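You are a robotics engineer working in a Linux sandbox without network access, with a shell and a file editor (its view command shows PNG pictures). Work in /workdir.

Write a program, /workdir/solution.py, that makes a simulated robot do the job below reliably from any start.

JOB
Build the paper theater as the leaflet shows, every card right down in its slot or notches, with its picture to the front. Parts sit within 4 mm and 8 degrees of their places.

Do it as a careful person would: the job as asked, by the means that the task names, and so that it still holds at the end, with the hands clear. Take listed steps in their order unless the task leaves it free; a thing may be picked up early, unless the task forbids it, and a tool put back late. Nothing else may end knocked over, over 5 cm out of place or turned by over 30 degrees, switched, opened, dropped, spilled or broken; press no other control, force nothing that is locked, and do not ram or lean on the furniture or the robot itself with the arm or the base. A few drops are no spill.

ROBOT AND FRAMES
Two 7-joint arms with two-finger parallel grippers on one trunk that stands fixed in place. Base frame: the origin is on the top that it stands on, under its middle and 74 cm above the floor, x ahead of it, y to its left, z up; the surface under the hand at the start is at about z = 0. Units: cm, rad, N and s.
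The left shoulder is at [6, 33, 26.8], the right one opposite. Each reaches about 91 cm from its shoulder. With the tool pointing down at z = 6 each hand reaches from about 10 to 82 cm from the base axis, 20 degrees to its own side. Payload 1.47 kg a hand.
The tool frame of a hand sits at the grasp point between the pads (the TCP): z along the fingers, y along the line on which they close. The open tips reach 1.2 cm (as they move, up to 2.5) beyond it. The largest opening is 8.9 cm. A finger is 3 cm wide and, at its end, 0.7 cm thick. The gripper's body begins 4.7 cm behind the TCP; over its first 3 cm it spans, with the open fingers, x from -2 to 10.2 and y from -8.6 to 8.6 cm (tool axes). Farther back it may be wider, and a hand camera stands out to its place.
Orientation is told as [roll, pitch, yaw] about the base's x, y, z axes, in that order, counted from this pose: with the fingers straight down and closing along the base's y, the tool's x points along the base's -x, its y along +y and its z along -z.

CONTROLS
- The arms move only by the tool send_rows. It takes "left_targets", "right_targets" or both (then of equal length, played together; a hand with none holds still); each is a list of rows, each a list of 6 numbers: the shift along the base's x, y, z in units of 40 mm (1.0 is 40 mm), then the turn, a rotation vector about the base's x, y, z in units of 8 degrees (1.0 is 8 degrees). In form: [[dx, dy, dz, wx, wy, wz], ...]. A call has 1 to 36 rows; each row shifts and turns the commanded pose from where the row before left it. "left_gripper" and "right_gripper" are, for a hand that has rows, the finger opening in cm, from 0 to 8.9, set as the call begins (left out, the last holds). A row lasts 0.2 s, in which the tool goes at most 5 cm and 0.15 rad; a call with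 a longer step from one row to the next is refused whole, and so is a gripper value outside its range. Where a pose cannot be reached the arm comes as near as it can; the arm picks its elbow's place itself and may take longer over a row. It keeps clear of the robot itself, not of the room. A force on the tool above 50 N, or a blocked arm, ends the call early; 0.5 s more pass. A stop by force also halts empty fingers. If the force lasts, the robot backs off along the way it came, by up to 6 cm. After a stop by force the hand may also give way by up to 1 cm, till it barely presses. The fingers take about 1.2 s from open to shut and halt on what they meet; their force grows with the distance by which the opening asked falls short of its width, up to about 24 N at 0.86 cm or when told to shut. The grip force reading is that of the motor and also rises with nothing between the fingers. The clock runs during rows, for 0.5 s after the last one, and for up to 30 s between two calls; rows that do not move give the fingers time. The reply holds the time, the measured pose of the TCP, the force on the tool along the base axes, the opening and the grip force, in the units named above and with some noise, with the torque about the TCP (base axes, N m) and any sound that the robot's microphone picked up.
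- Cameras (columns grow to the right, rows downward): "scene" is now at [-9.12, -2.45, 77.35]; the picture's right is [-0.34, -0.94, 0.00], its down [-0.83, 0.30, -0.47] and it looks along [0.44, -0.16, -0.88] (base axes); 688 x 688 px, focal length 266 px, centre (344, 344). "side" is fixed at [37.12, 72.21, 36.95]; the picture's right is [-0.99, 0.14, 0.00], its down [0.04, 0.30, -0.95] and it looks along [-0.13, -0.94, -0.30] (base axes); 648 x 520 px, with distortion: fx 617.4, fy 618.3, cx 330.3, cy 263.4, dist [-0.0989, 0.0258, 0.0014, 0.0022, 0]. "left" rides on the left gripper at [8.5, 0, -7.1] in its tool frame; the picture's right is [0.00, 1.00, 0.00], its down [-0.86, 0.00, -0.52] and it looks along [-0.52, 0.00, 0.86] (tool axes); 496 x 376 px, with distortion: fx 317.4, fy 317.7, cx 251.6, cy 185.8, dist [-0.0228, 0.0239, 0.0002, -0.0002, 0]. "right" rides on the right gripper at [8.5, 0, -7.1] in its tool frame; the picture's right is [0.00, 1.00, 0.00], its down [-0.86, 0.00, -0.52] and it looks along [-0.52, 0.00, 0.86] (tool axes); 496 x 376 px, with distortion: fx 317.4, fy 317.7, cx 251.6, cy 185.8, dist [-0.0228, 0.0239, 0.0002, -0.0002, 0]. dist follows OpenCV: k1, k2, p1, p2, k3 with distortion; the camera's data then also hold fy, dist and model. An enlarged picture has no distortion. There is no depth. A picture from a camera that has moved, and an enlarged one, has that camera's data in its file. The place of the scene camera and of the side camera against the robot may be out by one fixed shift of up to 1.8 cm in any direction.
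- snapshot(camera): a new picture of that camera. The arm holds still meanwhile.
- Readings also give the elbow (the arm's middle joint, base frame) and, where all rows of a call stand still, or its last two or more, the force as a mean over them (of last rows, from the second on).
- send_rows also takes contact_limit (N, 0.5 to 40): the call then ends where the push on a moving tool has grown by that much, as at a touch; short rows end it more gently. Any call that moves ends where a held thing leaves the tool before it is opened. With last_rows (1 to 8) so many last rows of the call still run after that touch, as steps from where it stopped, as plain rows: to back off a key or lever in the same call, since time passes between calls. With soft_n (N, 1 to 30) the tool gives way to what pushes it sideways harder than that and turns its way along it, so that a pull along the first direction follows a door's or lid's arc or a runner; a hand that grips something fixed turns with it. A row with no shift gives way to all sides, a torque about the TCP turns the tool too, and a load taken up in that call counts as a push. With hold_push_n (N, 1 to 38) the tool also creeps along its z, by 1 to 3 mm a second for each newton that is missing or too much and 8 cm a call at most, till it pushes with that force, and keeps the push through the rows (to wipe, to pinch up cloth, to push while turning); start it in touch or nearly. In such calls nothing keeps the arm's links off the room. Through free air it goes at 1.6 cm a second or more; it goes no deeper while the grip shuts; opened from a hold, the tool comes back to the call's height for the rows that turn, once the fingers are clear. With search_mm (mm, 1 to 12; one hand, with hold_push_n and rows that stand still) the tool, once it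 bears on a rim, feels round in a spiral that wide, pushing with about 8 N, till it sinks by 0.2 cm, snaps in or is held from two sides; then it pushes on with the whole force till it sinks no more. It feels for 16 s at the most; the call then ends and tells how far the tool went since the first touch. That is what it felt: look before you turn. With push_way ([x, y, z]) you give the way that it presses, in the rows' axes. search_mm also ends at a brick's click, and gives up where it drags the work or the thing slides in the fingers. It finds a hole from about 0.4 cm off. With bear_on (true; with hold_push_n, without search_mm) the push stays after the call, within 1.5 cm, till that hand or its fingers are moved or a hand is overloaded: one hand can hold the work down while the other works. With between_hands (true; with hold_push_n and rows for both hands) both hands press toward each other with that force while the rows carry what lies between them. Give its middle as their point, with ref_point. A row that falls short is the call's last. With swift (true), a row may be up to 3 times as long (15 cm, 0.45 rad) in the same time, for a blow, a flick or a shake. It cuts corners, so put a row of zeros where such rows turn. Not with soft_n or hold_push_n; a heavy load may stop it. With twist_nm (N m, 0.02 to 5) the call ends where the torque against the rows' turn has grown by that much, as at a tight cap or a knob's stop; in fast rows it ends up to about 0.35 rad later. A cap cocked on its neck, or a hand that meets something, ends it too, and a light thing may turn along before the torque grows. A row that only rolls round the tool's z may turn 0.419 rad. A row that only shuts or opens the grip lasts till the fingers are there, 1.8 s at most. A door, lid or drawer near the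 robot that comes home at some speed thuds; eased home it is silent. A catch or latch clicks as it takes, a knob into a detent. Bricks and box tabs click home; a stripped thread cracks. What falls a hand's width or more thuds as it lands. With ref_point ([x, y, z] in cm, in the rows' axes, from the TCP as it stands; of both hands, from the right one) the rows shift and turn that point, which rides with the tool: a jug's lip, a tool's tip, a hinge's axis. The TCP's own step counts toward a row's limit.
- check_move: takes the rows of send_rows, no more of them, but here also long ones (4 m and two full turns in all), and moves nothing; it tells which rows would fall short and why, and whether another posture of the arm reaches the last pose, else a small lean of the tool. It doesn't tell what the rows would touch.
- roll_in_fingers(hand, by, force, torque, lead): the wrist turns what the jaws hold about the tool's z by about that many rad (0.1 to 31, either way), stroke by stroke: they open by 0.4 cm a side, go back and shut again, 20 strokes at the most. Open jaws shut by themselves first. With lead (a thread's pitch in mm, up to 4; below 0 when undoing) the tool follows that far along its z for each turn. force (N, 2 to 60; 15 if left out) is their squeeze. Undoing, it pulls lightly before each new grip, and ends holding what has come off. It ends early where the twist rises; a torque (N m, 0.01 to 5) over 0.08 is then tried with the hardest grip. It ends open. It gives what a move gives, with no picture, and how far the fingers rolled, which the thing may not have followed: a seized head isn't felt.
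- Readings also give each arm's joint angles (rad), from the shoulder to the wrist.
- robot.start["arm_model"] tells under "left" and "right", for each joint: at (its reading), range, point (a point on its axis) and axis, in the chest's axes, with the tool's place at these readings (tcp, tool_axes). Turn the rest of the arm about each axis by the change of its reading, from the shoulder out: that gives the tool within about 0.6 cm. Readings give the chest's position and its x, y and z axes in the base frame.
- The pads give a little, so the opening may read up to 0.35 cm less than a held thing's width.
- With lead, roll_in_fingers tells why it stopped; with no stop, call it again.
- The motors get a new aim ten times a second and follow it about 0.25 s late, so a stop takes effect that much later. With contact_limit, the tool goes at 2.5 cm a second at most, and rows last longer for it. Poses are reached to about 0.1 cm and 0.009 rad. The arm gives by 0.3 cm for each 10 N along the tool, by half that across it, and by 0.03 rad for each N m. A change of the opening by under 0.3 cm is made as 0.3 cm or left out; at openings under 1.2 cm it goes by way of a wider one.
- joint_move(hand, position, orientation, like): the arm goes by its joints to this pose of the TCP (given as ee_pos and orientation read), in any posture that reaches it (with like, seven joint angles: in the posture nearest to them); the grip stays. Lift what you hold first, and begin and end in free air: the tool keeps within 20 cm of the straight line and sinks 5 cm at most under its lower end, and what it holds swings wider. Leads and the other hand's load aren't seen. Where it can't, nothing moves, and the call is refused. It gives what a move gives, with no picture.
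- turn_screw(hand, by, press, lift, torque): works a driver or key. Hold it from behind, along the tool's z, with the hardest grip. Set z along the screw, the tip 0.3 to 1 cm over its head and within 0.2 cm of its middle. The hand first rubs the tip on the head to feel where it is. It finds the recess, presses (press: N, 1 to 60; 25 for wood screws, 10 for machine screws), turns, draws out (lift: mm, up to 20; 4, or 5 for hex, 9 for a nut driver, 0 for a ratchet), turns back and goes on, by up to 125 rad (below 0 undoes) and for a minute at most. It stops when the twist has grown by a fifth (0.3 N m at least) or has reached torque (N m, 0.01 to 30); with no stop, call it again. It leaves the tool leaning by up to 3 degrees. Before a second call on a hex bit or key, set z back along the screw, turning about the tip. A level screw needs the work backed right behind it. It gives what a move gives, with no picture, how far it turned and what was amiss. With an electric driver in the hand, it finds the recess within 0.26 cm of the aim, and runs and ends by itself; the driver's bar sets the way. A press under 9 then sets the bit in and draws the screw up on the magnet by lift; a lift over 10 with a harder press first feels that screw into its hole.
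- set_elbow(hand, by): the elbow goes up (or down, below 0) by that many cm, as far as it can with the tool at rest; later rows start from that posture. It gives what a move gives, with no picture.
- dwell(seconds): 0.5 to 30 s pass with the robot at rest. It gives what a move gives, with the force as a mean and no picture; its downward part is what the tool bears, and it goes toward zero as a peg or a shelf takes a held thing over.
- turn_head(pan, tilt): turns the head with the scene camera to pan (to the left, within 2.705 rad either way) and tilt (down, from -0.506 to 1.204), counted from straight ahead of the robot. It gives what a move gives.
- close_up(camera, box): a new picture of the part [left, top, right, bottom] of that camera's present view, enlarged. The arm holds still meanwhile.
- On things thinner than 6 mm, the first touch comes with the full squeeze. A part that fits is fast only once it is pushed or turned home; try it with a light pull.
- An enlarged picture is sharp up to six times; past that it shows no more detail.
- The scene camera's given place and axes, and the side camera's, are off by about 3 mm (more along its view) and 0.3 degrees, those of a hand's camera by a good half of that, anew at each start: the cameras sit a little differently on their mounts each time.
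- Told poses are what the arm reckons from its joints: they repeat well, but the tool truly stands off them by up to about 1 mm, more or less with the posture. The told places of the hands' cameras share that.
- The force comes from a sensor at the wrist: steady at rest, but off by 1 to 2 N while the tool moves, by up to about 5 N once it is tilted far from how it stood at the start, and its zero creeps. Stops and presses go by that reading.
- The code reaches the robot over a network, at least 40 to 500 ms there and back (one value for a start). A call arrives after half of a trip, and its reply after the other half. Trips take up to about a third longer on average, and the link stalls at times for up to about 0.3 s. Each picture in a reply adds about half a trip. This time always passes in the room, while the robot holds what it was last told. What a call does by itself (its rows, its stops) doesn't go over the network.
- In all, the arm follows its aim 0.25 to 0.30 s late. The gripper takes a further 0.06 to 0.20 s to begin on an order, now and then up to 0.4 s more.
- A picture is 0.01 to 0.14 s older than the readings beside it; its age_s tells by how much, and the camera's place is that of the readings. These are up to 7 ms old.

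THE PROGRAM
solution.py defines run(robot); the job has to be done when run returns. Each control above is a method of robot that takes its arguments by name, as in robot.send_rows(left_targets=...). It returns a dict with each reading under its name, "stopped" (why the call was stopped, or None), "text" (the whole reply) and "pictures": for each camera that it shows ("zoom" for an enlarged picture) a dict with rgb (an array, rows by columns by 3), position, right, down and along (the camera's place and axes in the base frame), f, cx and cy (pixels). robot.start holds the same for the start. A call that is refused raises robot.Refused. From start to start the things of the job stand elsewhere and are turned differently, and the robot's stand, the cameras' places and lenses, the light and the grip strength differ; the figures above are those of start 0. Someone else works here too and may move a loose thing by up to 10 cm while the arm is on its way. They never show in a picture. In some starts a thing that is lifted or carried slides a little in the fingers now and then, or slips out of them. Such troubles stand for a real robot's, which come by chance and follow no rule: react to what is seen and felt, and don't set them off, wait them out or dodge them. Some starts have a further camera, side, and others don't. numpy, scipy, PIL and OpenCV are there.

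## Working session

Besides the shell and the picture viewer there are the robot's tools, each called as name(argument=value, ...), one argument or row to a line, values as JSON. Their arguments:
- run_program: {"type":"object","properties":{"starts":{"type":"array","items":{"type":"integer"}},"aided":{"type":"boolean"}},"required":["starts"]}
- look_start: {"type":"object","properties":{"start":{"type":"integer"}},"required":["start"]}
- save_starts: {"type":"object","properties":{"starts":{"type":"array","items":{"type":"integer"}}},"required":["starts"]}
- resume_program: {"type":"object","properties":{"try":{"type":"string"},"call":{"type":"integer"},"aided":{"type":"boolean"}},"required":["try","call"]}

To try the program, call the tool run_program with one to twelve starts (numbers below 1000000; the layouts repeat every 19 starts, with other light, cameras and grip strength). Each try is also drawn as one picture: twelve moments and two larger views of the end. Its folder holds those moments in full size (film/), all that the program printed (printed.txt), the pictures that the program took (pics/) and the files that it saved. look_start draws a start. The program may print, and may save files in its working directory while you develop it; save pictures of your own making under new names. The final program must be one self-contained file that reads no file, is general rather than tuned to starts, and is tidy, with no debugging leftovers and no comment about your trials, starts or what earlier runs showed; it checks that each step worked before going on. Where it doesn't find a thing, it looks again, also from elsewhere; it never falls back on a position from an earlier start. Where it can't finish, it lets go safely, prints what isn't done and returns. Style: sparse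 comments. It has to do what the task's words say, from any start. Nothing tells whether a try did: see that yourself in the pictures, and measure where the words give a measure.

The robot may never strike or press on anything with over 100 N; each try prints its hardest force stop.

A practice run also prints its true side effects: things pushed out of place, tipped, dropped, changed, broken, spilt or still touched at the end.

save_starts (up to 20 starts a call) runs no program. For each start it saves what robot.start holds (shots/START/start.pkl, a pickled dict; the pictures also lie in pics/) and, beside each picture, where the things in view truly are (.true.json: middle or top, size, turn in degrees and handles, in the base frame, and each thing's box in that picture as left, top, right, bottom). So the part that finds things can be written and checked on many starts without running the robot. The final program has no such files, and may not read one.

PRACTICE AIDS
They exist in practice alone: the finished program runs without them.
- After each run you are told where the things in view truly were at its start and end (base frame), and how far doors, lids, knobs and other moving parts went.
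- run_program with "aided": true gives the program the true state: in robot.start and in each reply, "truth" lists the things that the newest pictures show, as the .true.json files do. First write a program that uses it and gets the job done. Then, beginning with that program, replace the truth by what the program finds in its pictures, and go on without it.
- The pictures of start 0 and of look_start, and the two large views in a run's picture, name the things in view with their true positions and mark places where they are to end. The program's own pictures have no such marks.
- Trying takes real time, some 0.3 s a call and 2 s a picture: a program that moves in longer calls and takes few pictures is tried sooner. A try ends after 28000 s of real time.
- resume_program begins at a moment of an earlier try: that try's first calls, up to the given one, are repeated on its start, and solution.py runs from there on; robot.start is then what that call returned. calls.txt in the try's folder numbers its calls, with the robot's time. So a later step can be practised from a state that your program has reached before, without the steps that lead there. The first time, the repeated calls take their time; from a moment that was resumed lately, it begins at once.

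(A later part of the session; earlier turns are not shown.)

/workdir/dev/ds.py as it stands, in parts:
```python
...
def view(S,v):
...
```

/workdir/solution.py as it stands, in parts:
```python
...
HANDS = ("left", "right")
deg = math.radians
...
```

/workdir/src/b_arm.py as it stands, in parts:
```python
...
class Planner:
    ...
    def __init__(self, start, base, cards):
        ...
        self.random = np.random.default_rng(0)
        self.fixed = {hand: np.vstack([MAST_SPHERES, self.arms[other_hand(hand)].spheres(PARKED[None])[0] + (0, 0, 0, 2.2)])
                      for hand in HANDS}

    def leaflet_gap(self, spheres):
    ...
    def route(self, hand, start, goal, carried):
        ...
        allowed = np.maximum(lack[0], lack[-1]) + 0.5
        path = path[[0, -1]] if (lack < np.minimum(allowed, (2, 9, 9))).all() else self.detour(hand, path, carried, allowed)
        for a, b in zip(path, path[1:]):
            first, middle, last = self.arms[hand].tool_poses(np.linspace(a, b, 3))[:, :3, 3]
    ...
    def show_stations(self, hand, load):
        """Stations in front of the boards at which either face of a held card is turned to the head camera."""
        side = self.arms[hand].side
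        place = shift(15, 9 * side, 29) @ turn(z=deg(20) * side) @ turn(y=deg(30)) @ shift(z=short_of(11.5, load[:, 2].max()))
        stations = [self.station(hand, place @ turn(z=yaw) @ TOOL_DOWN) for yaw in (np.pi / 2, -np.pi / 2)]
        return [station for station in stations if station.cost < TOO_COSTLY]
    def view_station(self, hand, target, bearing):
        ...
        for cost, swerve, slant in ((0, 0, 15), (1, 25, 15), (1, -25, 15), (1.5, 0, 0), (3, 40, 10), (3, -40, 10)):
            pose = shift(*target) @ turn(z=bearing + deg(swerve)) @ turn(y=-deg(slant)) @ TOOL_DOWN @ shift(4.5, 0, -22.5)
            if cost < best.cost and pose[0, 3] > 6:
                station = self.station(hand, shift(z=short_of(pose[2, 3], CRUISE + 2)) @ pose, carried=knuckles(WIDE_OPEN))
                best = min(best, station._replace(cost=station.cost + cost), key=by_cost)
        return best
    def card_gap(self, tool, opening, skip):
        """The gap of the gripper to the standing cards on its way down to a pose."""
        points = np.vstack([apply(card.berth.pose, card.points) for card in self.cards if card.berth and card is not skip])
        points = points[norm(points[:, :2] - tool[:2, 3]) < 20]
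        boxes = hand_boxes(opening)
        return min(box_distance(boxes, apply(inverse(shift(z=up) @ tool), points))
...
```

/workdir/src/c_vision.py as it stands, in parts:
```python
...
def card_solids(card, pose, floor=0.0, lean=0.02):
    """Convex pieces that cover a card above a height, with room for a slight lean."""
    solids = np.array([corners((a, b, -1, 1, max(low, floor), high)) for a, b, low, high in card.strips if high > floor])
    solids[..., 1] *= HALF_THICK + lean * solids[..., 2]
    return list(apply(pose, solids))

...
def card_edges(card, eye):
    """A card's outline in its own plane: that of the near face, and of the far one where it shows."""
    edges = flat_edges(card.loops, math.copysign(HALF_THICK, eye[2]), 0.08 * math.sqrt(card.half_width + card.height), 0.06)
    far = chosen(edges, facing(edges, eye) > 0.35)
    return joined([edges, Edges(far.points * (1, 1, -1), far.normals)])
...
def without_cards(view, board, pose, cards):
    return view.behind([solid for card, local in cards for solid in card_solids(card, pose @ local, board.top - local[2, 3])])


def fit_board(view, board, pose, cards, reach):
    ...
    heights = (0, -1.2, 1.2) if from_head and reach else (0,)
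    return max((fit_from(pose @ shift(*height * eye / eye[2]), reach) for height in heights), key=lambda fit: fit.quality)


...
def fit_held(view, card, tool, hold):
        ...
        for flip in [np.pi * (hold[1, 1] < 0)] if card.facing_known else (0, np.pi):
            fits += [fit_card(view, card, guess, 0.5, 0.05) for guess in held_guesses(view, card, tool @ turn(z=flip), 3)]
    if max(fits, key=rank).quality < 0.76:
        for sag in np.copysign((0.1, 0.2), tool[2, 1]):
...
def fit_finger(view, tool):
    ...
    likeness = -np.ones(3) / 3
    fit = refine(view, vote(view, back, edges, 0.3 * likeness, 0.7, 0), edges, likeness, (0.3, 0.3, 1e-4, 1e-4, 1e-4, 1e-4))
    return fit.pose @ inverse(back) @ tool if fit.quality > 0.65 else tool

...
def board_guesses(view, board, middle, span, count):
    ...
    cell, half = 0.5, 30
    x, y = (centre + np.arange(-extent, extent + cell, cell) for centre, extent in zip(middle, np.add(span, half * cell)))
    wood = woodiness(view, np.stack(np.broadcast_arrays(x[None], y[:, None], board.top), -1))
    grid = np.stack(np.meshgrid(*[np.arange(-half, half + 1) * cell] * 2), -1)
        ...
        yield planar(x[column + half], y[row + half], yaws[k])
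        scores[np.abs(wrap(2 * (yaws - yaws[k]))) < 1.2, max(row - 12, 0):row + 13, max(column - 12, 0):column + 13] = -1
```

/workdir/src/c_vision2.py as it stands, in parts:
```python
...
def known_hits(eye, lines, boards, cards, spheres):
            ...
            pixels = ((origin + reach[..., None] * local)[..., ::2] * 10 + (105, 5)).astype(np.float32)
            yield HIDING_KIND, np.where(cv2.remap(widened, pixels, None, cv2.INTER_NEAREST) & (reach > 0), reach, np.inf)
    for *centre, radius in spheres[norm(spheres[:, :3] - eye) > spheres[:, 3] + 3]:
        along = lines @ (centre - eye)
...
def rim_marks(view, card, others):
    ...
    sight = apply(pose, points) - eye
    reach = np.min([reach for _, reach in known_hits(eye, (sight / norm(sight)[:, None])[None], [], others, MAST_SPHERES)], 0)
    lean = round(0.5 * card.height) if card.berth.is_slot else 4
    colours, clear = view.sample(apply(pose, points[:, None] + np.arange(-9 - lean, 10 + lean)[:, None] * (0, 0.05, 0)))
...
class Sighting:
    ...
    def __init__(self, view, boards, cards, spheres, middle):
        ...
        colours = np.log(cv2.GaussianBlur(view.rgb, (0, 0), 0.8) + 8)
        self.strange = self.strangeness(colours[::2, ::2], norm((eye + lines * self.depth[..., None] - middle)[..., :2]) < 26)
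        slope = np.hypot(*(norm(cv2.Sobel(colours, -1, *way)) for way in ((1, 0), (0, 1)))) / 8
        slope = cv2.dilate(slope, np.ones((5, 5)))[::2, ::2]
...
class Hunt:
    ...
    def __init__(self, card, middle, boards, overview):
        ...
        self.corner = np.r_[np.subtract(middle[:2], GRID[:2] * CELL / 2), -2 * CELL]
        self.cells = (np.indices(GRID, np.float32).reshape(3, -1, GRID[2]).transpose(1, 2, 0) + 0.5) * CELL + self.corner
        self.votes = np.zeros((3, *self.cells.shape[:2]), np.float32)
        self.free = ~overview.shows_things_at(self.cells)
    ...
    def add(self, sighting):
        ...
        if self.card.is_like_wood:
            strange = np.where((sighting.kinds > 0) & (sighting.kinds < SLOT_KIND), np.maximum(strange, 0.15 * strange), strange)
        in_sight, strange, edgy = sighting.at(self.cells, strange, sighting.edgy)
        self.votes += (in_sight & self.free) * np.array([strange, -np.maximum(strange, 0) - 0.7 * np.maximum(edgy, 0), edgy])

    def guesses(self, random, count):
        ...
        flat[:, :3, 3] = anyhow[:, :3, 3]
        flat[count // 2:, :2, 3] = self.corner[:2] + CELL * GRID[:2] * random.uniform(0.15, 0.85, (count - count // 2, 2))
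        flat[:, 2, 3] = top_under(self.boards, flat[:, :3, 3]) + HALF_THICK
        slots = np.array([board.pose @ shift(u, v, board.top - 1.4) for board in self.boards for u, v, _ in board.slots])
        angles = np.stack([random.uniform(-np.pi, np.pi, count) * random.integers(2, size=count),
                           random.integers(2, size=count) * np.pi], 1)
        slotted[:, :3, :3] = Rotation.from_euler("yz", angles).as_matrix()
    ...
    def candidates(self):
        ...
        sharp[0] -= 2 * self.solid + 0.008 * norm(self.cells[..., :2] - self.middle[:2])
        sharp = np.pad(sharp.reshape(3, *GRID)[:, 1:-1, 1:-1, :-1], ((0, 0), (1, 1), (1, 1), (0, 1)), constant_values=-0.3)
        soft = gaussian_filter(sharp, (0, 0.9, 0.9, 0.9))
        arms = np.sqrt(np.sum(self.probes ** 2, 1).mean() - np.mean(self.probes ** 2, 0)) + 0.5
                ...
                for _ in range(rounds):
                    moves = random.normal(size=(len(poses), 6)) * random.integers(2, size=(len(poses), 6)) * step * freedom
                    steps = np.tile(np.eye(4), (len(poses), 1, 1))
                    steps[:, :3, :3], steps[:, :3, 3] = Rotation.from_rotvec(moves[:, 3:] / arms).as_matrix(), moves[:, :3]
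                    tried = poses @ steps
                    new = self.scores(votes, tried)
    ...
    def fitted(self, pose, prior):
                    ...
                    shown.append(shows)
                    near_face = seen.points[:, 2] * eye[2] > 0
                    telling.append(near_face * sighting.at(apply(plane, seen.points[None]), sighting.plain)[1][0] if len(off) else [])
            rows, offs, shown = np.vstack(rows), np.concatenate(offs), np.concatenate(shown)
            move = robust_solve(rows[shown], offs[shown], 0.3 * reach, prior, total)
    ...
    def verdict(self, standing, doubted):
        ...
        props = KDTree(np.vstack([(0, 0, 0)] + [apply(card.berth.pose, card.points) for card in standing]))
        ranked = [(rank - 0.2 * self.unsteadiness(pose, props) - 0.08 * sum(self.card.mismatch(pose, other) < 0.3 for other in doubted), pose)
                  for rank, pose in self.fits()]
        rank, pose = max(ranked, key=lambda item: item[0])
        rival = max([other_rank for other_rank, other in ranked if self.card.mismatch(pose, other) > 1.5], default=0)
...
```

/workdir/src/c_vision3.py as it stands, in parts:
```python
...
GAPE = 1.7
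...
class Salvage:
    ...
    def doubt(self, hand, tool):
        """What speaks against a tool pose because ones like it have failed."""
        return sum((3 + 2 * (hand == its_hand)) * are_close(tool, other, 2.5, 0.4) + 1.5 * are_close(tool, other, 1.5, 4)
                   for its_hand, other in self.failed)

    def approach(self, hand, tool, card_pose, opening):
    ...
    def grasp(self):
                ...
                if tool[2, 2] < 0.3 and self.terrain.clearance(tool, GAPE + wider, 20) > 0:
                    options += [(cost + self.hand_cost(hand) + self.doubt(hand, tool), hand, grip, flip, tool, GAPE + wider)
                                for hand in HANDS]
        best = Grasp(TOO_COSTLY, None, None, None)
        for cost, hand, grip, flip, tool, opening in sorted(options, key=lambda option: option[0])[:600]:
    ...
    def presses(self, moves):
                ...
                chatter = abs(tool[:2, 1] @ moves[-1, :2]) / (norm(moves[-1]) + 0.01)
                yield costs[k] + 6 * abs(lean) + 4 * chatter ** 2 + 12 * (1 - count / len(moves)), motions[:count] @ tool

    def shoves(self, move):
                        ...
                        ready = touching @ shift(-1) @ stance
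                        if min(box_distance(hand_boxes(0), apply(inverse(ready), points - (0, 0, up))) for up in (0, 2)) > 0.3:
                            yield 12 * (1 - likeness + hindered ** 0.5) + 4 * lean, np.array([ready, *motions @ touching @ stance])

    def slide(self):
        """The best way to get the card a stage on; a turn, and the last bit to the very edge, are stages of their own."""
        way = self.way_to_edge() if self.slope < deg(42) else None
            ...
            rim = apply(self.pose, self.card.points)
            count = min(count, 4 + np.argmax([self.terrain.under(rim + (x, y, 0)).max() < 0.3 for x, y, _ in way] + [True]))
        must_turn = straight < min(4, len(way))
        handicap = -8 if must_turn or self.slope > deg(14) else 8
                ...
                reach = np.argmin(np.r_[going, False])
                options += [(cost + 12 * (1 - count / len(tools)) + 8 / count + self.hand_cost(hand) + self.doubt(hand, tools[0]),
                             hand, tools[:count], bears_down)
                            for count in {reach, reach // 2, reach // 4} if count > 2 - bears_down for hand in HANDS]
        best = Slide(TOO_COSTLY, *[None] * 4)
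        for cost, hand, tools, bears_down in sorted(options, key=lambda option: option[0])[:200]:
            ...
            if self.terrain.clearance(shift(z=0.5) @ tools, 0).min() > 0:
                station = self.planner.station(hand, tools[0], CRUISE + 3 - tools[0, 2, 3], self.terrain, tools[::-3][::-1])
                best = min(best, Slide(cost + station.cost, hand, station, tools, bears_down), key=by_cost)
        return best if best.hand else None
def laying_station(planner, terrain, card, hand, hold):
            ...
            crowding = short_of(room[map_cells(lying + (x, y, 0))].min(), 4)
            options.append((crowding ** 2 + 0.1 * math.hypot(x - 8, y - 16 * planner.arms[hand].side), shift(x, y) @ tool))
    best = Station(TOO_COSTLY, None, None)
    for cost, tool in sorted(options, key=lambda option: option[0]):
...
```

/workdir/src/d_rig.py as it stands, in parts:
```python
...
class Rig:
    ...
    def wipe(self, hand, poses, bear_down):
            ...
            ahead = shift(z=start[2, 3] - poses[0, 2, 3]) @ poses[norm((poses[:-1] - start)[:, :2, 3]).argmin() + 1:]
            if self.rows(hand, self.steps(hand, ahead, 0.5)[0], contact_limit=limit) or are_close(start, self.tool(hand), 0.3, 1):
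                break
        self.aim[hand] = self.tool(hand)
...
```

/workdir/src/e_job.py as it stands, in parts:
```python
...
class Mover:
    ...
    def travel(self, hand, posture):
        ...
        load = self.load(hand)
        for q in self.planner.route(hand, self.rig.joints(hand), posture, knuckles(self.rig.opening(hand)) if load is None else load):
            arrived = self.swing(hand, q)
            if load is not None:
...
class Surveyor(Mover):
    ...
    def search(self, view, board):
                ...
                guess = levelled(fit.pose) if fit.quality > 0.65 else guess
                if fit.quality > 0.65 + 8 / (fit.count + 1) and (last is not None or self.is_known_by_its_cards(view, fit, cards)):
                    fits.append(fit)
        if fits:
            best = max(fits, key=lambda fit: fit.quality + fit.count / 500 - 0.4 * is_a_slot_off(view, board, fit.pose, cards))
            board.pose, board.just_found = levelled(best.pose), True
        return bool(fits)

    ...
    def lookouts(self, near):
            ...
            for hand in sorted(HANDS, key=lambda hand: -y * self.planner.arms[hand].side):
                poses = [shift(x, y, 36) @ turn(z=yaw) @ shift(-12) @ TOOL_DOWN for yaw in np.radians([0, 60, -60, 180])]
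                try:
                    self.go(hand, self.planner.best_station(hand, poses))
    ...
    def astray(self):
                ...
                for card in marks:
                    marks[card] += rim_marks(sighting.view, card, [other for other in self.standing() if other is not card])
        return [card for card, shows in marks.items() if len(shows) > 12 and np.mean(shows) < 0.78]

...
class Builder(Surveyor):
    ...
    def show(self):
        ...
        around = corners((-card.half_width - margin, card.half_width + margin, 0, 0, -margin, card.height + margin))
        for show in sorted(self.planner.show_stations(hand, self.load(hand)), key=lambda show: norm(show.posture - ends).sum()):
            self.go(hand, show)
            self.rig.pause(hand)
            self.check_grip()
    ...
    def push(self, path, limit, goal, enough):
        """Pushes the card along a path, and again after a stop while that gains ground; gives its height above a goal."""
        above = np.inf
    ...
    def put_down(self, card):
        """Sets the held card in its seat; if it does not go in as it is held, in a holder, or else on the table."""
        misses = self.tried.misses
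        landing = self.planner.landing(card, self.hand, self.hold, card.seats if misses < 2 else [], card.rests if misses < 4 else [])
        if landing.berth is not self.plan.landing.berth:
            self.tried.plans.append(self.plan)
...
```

```bash
cd /workdir && python3 - <<'E'
import sys; sys.path.insert(0,'dev'); from ed import *
f='b_arm.py'
sub(f,'''        self.fixed = {hand: np.vstack([MAST_SPHERES, self.arms[other_hand(hand)].spheres(PARKED[None])[0] + (0, 0, 0, 2.2)])
                      for hand in HANDS}
''','''        self.fixed = {other_hand(hand): np.vstack([MAST_SPHERES, arm.spheres(PARKED[None])[0] + (0, 0, 0, 2.2)])
                      for hand, arm in self.arms.items()}
''')
sub(f,'''        path = path[[0, -1]] if (lack < np.minimum(allowed, (2, 9, 9))).all() else self.detour(hand, path, carried, allowed)
''','''        is_clear = (lack < np.minimum(allowed, (2, 9, 9))).all()
        path = path[[0, -1]] if is_clear else self.detour(hand, path, carried, allowed)
''')
sub(f,'''        side = self.arms[hand].side
        place = shift(15, 9 * side, 29) @ turn(z=deg(20) * side) @ turn(y=deg(30)) @ shift(z=short_of(11.5, load[:, 2].max()))
''','''        side, extra_length = self.arms[hand].side, short_of(11.5, load[:, 2].max())
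        place = shift(15, 9 * side, 29) @ turn(z=deg(20) * side) @ turn(y=deg(30)) @ shift(z=extra_length)
''')
sub(f,'''            pose = shift(*target) @ turn(z=bearing + deg(swerve)) @ turn(y=-deg(slant)) @ TOOL_DOWN @ shift(4.5, 0, -22.5)
            if cost < best.cost and pose[0, 3] > 6:
                station = self.station(hand, shift(z=short_of(pose[2, 3], CRUISE + 2)) @ pose, carried=knuckles(WIDE_OPEN))
''','''            pointing = shift(*target) @ turn(z=bearing + deg(swerve)) @ turn(y=-deg(slant)) @ TOOL_DOWN
            pose = pointing @ shift(4.5, 0, -22.5)
            if cost < best.cost and pose[0, 3] > 6:
                pose = shift(z=short_of(pose[2, 3], CRUISE + 2)) @ pose
                station = self.station(hand, pose, carried=knuckles(WIDE_OPEN))
''')
sub(f,'''        points = np.vstack([apply(card.berth.pose, card.points) for card in self.cards if card.berth and card is not skip])
''','''        points = np.vstack([apply(card.berth.pose, card.points)
                            for card in self.cards if card.berth and card is not skip])
''')
f='c_vision.py'
sub(f,'''    solids = np.array([corners((a, b, -1, 1, max(low, floor), high)) for a, b, low, high in card.strips if high > floor])
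''','''    solids = np.array([corners((a, b, -1, 1, max(low, floor), high))
                       for a, b, low, high in card.strips if high > floor])
''')
sub(f,'''    edges = flat_edges(card.loops, math.copysign(HALF_THICK, eye[2]), 0.08 * math.sqrt(card.half_width + card.height), 0.06)
''','''    step = 0.08 * math.sqrt(card.half_width + card.height)
    edges = flat_edges(card.loops, math.copysign(HALF_THICK, eye[2]), step, 0.06)
''')
sub(f,'''    return view.behind([solid for card, local in cards for solid in card_solids(card, pose @ local, board.top - local[2, 3])])
''','''    return view.behind([solid for card, local in cards
                        for solid in card_solids(card, pose @ local, board.top - local[2, 3])])
''')
sub(f,'''    return max((fit_from(pose @ shift(*height * eye / eye[2]), reach) for height in heights), key=lambda fit: fit.quality)
''','''    fits = [fit_from(pose @ shift(*height * eye / eye[2]), reach) for height in heights]
    return max(fits, key=lambda fit: fit.quality)
''')
sub(f,'''            fits += [fit_card(view, card, guess, 0.5, 0.05) for guess in held_guesses(view, card, tool @ turn(z=flip), 3)]
''','''            guesses = held_guesses(view, card, tool @ turn(z=flip), 3)
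            fits += [fit_card(view, card, guess, 0.5, 0.05) for guess in guesses]
''')
sub(f,'''    fit = refine(view, vote(view, back, edges, 0.3 * likeness, 0.7, 0), edges, likeness, (0.3, 0.3, 1e-4, 1e-4, 1e-4, 1e-4))
''','''    rough = vote(view, back, edges, 0.3 * likeness, 0.7, 0)
    fit = refine(view, rough, edges, likeness, (0.3, 0.3, 1e-4, 1e-4, 1e-4, 1e-4))
''')
sub(f,'''    x, y = (centre + np.arange(-extent, extent + cell, cell) for centre, extent in zip(middle, np.add(span, half * cell)))
''','''    extents = np.add(span, half * cell)
    x, y = (centre + np.arange(-extent, extent + cell, cell) for centre, extent in zip(middle, extents))
''')
sub(f,'''        scores[np.abs(wrap(2 * (yaws - yaws[k]))) < 1.2, max(row - 12, 0):row + 13, max(column - 12, 0):column + 13] = -1''','''        alike = np.abs(wrap(2 * (yaws - yaws[k]))) < 1.2
        scores[alike, max(row - 12, 0):row + 13, max(column - 12, 0):column + 13] = -1''')
f='c_vision2.py'
sub(f,'''            yield HIDING_KIND, np.where(cv2.remap(widened, pixels, None, cv2.INTER_NEAREST) & (reach > 0), reach, np.inf)
''','''            hit = cv2.remap(widened, pixels, None, cv2.INTER_NEAREST) & (reach > 0)
            yield HIDING_KIND, np.where(hit, reach, np.inf)
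''')
sub(f,'''    reach = np.min([reach for _, reach in known_hits(eye, (sight / norm(sight)[:, None])[None], [], others, MAST_SPHERES)], 0)
''','''    lines = (sight / norm(sight)[:, None])[None]
    reach = np.min([reach for _, reach in known_hits(eye, lines, [], others, MAST_SPHERES)], 0)
''')
sub(f,'''        self.strange = self.strangeness(colours[::2, ::2], norm((eye + lines * self.depth[..., None] - middle)[..., :2]) < 26)
''','''        near = norm((eye + lines * self.depth[..., None] - middle)[..., :2]) < 26
        self.strange = self.strangeness(colours[::2, ::2], near)
''')
sub(f,'''        self.cells = (np.indices(GRID, np.float32).reshape(3, -1, GRID[2]).transpose(1, 2, 0) + 0.5) * CELL + self.corner
''','''        indices = np.indices(GRID, np.float32).reshape(3, -1, GRID[2]).transpose(1, 2, 0)
        self.cells = (indices + 0.5) * CELL + self.corner
''')
sub(f,'''            strange = np.where((sighting.kinds > 0) & (sighting.kinds < SLOT_KIND), np.maximum(strange, 0.15 * strange), strange)
''','''            on_wood = (sighting.kinds > 0) & (sighting.kinds < SLOT_KIND)
            strange = np.where(on_wood, np.maximum(strange, 0.15 * strange), strange)
''')
sub(f,'''        self.votes += (in_sight & self.free) * np.array([strange, -np.maximum(strange, 0) - 0.7 * np.maximum(edgy, 0), edgy])
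''','''        bare = -np.maximum(strange, 0) - 0.7 * np.maximum(edgy, 0)
        self.votes += (in_sight & self.free) * np.array([strange, bare, edgy])
''')
sub(f,'''        flat[count // 2:, :2, 3] = self.corner[:2] + CELL * GRID[:2] * random.uniform(0.15, 0.85, (count - count // 2, 2))
''','''        flat[:count // 2, :2, 3] = self.corner[:2] + CELL * GRID[:2] * random.uniform(0.15, 0.85, (count // 2, 2))
''')
sub(f,'''        slots = np.array([board.pose @ shift(u, v, board.top - 1.4) for board in self.boards for u, v, _ in board.slots])
''','''        slots = np.array([board.pose @ shift(u, v, board.top - 1.4)
                          for board in self.boards for u, v, _ in board.slots])
''')
sub(f,'''        sharp = np.pad(sharp.reshape(3, *GRID)[:, 1:-1, 1:-1, :-1], ((0, 0), (1, 1), (1, 1), (0, 1)), constant_values=-0.3)
''','''        sharp = sharp.reshape(3, *GRID)[:, 1:-1, 1:-1, :-1]
        sharp = np.pad(sharp, ((0, 0), (1, 1), (1, 1), (0, 1)), constant_values=-0.3)
''')
sub(f,'''                    moves = random.normal(size=(len(poses), 6)) * random.integers(2, size=(len(poses), 6)) * step * freedom
                    steps = np.tile(np.eye(4), (len(poses), 1, 1))
                    steps[:, :3, :3], steps[:, :3, 3] = Rotation.from_rotvec(moves[:, 3:] / arms).as_matrix(), moves[:, :3]
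''','''                    size = (len(poses), 6)
                    moves = random.normal(size=size) * random.integers(2, size=size) * step * freedom
                    steps = np.tile(np.eye(4), (len(poses), 1, 1))
                    steps[:, :3, :3] = Rotation.from_rotvec(moves[:, 3:] / arms).as_matrix()
                    steps[:, :3, 3] = moves[:, :3]
''')
sub(f,'''                    near_face = seen.points[:, 2] * eye[2] > 0
                    telling.append(near_face * sighting.at(apply(plane, seen.points[None]), sighting.plain)[1][0] if len(off) else [])
''','''                    if len(off):
                        near_face = seen.points[:, 2] * eye[2] > 0
                        telling.append(near_face * sighting.at(apply(plane, seen.points[None]), sighting.plain)[1][0])
''')
sub(f,'''        ranked = [(rank - 0.2 * self.unsteadiness(pose, props) - 0.08 * sum(self.card.mismatch(pose, other) < 0.3 for other in doubted), pose)
                  for rank, pose in self.fits()]
''','''        ranked = []
        for rank, pose in self.fits():
            doubts = sum(self.card.mismatch(pose, other) < 0.3 for other in doubted)
            ranked.append((rank - 0.2 * self.unsteadiness(pose, props) - 0.08 * doubts, pose))
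''')
f='c_vision3.py'
sub(f,'''        return sum((3 + 2 * (hand == its_hand)) * are_close(tool, other, 2.5, 0.4) + 1.5 * are_close(tool, other, 1.5, 4)
                   for its_hand, other in self.failed)
''','''        return sum((3 + 2 * (hand == its_hand)) * are_close(tool, other, 2.5, 0.4)
                   + 1.5 * are_close(tool, other, 1.5, 4) for its_hand, other in self.failed)
''')
sub(f,'''                    options += [(cost + self.hand_cost(hand) + self.doubt(hand, tool), hand, grip, flip, tool, GAPE + wider)
                                for hand in HANDS]
''','''                    options += [(cost + self.hand_cost(hand) + self.doubt(hand, tool),
                                 hand, grip, flip, tool, GAPE + wider) for hand in HANDS]
''')
sub(f,'''                yield costs[k] + 6 * abs(lean) + 4 * chatter ** 2 + 12 * (1 - count / len(moves)), motions[:count] @ tool
''','''                cost = costs[k] + 6 * abs(lean) + 4 * chatter ** 2 + 12 * (1 - count / len(moves))
                yield cost, motions[:count] @ tool
''')
sub(f,'''                        if min(box_distance(hand_boxes(0), apply(inverse(ready), points - (0, 0, up))) for up in (0, 2)) > 0.3:
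                            yield 12 * (1 - likeness + hindered ** 0.5) + 4 * lean, np.array([ready, *motions @ touching @ stance])
''','''                        passed = apply(inverse(ready), np.vstack([points, points - (0, 0, 2)]))
                        if box_distance(hand_boxes(0), passed) > 0.3:
                            cost = 12 * (1 - likeness + hindered ** 0.5) + 4 * lean
                            yield cost, np.array([ready, *motions @ touching @ stance])
''')
sub(f,'''"""The best way to get the card a stage on; a turn, and the last bit to the very edge, are stages of their own."""''','''"""The best way to get the card a stage on; a turn, and the last bit to the edge, are stages of their own."""''')
sub(f,'''            count = min(count, 4 + np.argmax([self.terrain.under(rim + (x, y, 0)).max() < 0.3 for x, y, _ in way] + [True]))
''','''            lies_flat = [self.terrain.under(rim + (x, y, 0)).max() < 0.3 for x, y, _ in way]
            count = min(count, 4 + np.argmax(lies_flat + [True]))
''')
sub(f,'''                options += [(cost + 12 * (1 - count / len(tools)) + 8 / count + self.hand_cost(hand) + self.doubt(hand, tools[0]),
                             hand, tools[:count], bears_down)
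                            for count in {reach, reach // 2, reach // 4} if count > 2 - bears_down for hand in HANDS]
''','''                for count, hand in itertools.product({reach, reach // 2, reach // 4}, HANDS):
                    if count > 2 - bears_down:
                        shortness = 12 * (1 - count / len(tools)) + 8 / count
                        options.append((cost + shortness + self.hand_cost(hand) + self.doubt(hand, tools[0]),
                                        hand, tools[:count], bears_down))
''')
sub(f,'''                station = self.planner.station(hand, tools[0], CRUISE + 3 - tools[0, 2, 3], self.terrain, tools[::-3][::-1])
''','''                rise = CRUISE + 3 - tools[0, 2, 3]
                station = self.planner.station(hand, tools[0], rise, self.terrain, tools[::-3][::-1])
''')
sub(f,'''            options.append((crowding ** 2 + 0.1 * math.hypot(x - 8, y - 16 * planner.arms[hand].side), shift(x, y) @ tool))
''','''            far = math.hypot(x - 8, y - 16 * planner.arms[hand].side)
            options.append((crowding ** 2 + 0.1 * far, shift(x, y) @ tool))
''')
f='d_rig.py'
sub(f,'''            if self.rows(hand, self.steps(hand, ahead, 0.5)[0], contact_limit=limit) or are_close(start, self.tool(hand), 0.3, 1):
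''','''            through = self.rows(hand, self.steps(hand, ahead, 0.5)[0], contact_limit=limit)
            if through or are_close(start, self.tool(hand), 0.3, 1):
''')
f='e_job.py'
sub(f,'''        for q in self.planner.route(hand, self.rig.joints(hand), posture, knuckles(self.rig.opening(hand)) if load is None else load):
''','''        carried = knuckles(self.rig.opening(hand)) if load is None else load
        for q in self.planner.route(hand, self.rig.joints(hand), posture, carried):
''')
sub(f,'''                if fit.quality > 0.65 + 8 / (fit.count + 1) and (last is not None or self.is_known_by_its_cards(view, fit, cards)):
''','''                is_good = fit.quality > 0.65 + 8 / (fit.count + 1)
                if is_good and (last is not None or self.is_known_by_its_cards(view, fit, cards)):
''')
sub(f,'''            best = max(fits, key=lambda fit: fit.quality + fit.count / 500 - 0.4 * is_a_slot_off(view, board, fit.pose, cards))
            board.pose, board.just_found = levelled(best.pose), True
''','''            ranks = [fit.quality + fit.count / 500 - 0.4 * is_a_slot_off(view, board, fit.pose, cards) for fit in fits]
            board.pose, board.just_found = levelled(fits[np.argmax(ranks)].pose), True
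''')
sub(f,'''                poses = [shift(x, y, 36) @ turn(z=yaw) @ shift(-12) @ TOOL_DOWN for yaw in np.radians([0, 60, -60, 180])]
''','''                poses = [shift(x, y, 36) @ turn(z=deg(yaw)) @ shift(-12) @ TOOL_DOWN for yaw in (0, 60, -60, 180)]
''')
sub(f,'''                    marks[card] += rim_marks(sighting.view, card, [other for other in self.standing() if other is not card])
''','''                    others = [other for other in self.standing() if other is not card]
                    marks[card] += rim_marks(sighting.view, card, others)
''')
sub(f,'''        for show in sorted(self.planner.show_stations(hand, self.load(hand)), key=lambda show: norm(show.posture - ends).sum()):
            self.go(hand, show)
''','''        stations = self.planner.show_stations(hand, self.load(hand))
        for station in sorted(stations, key=lambda station: norm(station.posture - ends).sum()):
            self.go(hand, station)
''')
sub(f,'''"""Pushes the card along a path, and again after a stop while that gains ground; gives its height above a goal."""''','''"""Pushes the card along a path, again after a stop while that gains ground; gives its height above a goal."""''')
sub(f,'''        misses = self.tried.misses
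        landing = self.planner.landing(card, self.hand, self.hold, card.seats if misses < 2 else [], card.rests if misses < 4 else [])
''','''        seats = card.seats if self.tried.misses < 2 else []
        rests = card.rests if self.tried.misses < 4 else []
        landing = self.planner.landing(card, self.hand, self.hold, seats, rests)
''')
E
awk 'length>120{print FILENAME":"FNR": "$0}' src/*.py; python3 dev/mk.py final && python3 - <<'E'
import ast,builtins,re
s=open('/workdir/solution.py').read(); t=ast.parse(s)
names=[n.id for n in ast.walk(t) if isinstance(n,ast.Name) and isinstance(n.ctx,ast.Load)]+[n.attr for n in ast.walk(t) if isinstance(n,ast.Attribute) and isinstance(n.ctx,ast.Load)]
for n in ast.walk(t):
    if isinstance(n,(ast.FunctionDef,ast.ClassDef)) and n.name not in names and not n.name.startswith('__'): print('unused def',n.name)
    if isinstance(n,(ast.Import,ast.ImportFrom)):
        for a in n.names:
            if (a.asname or a.name) not in names: print('unused import',a.name)
    if isinstance(n,ast.Attribute) and isinstance(n.ctx,ast.Store) and n.attr not in names: print('unused attr',n.attr)
for n in t.body:
    if isinstance(n,ast.Assign):
        for x in ast.walk(n.targets[0]):
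            if isinstance(x,ast.Name) and x.id not in names: print('unused const',x.id)
G={x.id for n in t.body if isinstance(n,ast.Assign) for x in ast.walk(n.targets[0]) if isinstance(x,ast.Name)}|{n.name for n in t.body if isinstance(n,(ast.FunctionDef,ast.ClassDef))}|{(a.asname or a.name) for n in t.body if isinstance(n,(ast.Import,ast.ImportFrom)) for a in n.names}|set(dir(builtins))
def tops(body):
    for n in body:
        if isinstance(n,ast.FunctionDef): yield n
        elif isinstance(n,ast.ClassDef): yield from tops(n.body)
for f in tops(t.body):
    st={x.id for x in ast.walk(f) if isinstance(x,ast.Name) and isinstance(x.ctx,ast.Store)}|{x.arg for x in ast.walk(f) if isinstance(x,ast.arg)}|{x.name for x in ast.walk(f) if isinstance(x,(ast.FunctionDef,ast.ExceptHandler))}
    ld={x.id for x in ast.walk(f) if isinstance(x,ast.Name) and isinstance(x.ctx,ast.Load)}
    if ld-st-G: print('undefined',f.name,ld-st-G)
    u=st-ld-{'_','self',f.name,None}
    if u: print('unused local',f.name,u)
print(re.findall(r'print\(|open\(|truth|pickle',s))
E
OMP_NUM_THREADS=1 timeout 400 python3 dev/t_wedge.py | cut -c1-170 | head -9
```

```text
2498 lines
unused def run
['print(']
045_start73 209 hedgeho z2.6 slope 68 OLD sp NEW left c22.0 lean -60 tip(-1.1 3.4) pitch 0 -> None way [0. 0. 4.] 0.0s
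045_start73 1736 cloud h z9.0 slope 89 OLD right c7.0 lean 30 tip(2.6 4.9) pitch 0 -> theater base NEW right c7.0 lean 30 tip(2.6 4.9) pitch 0 -> theater way [0. 0. 4.] 0
044_start78 723 toadsto z3.2 slope 47 OLD left c32.2 lean -75 tip(0.2 0.5) pitch 40 -> None NEW left c16.9 lean 30 tip(-0.9 5.3) pitch 40 -> theater way [0. 0. 4.] 0.1s
044_start78 985 fence z2.5 slope 85 OLD right c4.2 lean -0 tip(0.0 1.9) pitch 0 -> theater base NEW right c4.2 lean -0 tip(0.0 1.9) pitch 0 -> theater way [0. 0. 4.] 0.2s
044_start78 1086 stage a z7.9 slope 86 OLD left c2.5 lean 0 tip(0.0 10.3) pitch 0 -> theater base NEW left c2.5 lean 0 tip(0.0 10.3) pitch 0 -> theater way [0. 0. 4.] 0.1
044_start77 214 hill z4.4 slope 51 OLD left c14.7 lean -0 tip(2.4 6.7) pitch -40 -> theater bas NEW left c14.7 lean -0 tip(2.4 6.7) pitch -40 -> theater way [0. 0. 4.] 0.
044_start75 409 hedgeho z5.1 slope 60 OLD sp NEW -
044_start75 447 hedgeho z5.1 slope 60 OLD sp NEW -
044_start75 485 hedgeho z5.2 slope 63 OLD right c31.6 lean -15 tip(-2.8 2.7) pitch 40 -> holder of NEW right c31.6 lean -15 tip(-2.8 2.7) pitch 40 -> holder  way [0. 0. 4
```

```bash
cd /workdir && grep -n -A8 "^def box_distance" solution.py; tail -12 solution.py; cp -r src bak/src_v13; df -h /workdir | tail -1
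```

```text
366:def box_distance(boxes, points):
367-    """The least distance from any of the points to any of the boxes; below 0 inside."""
368-    out = np.maximum(boxes[:, 0::2] - points[:, None], points[:, None] - boxes[:, 1::2])
369-    return (norm(np.maximum(out, 0)) + np.minimum(out.max(-1), 0)).min(initial=99.0)
370-
371-
372-def sphere_gap(a, b):
373-    """For each posture, the least gap between two sets of spheres (x, y, z, radius)."""
374-    p, q = a[..., :3], b[..., :3]
            with contextlib.suppress(Trouble):
                self.park(hand)


def run(robot):
    builder = Builder(robot)
    try:
        builder.build()
    except (Trouble, GivenUp) as trouble:
        missing = ", ".join(card.name for card in builder.cards if not card.home)
        print(f"Not finished, because {trouble}. Not in place: {missing}.")
    builder.withdraw()
/dev/vda        252G  4.5G   77G   6% /
```

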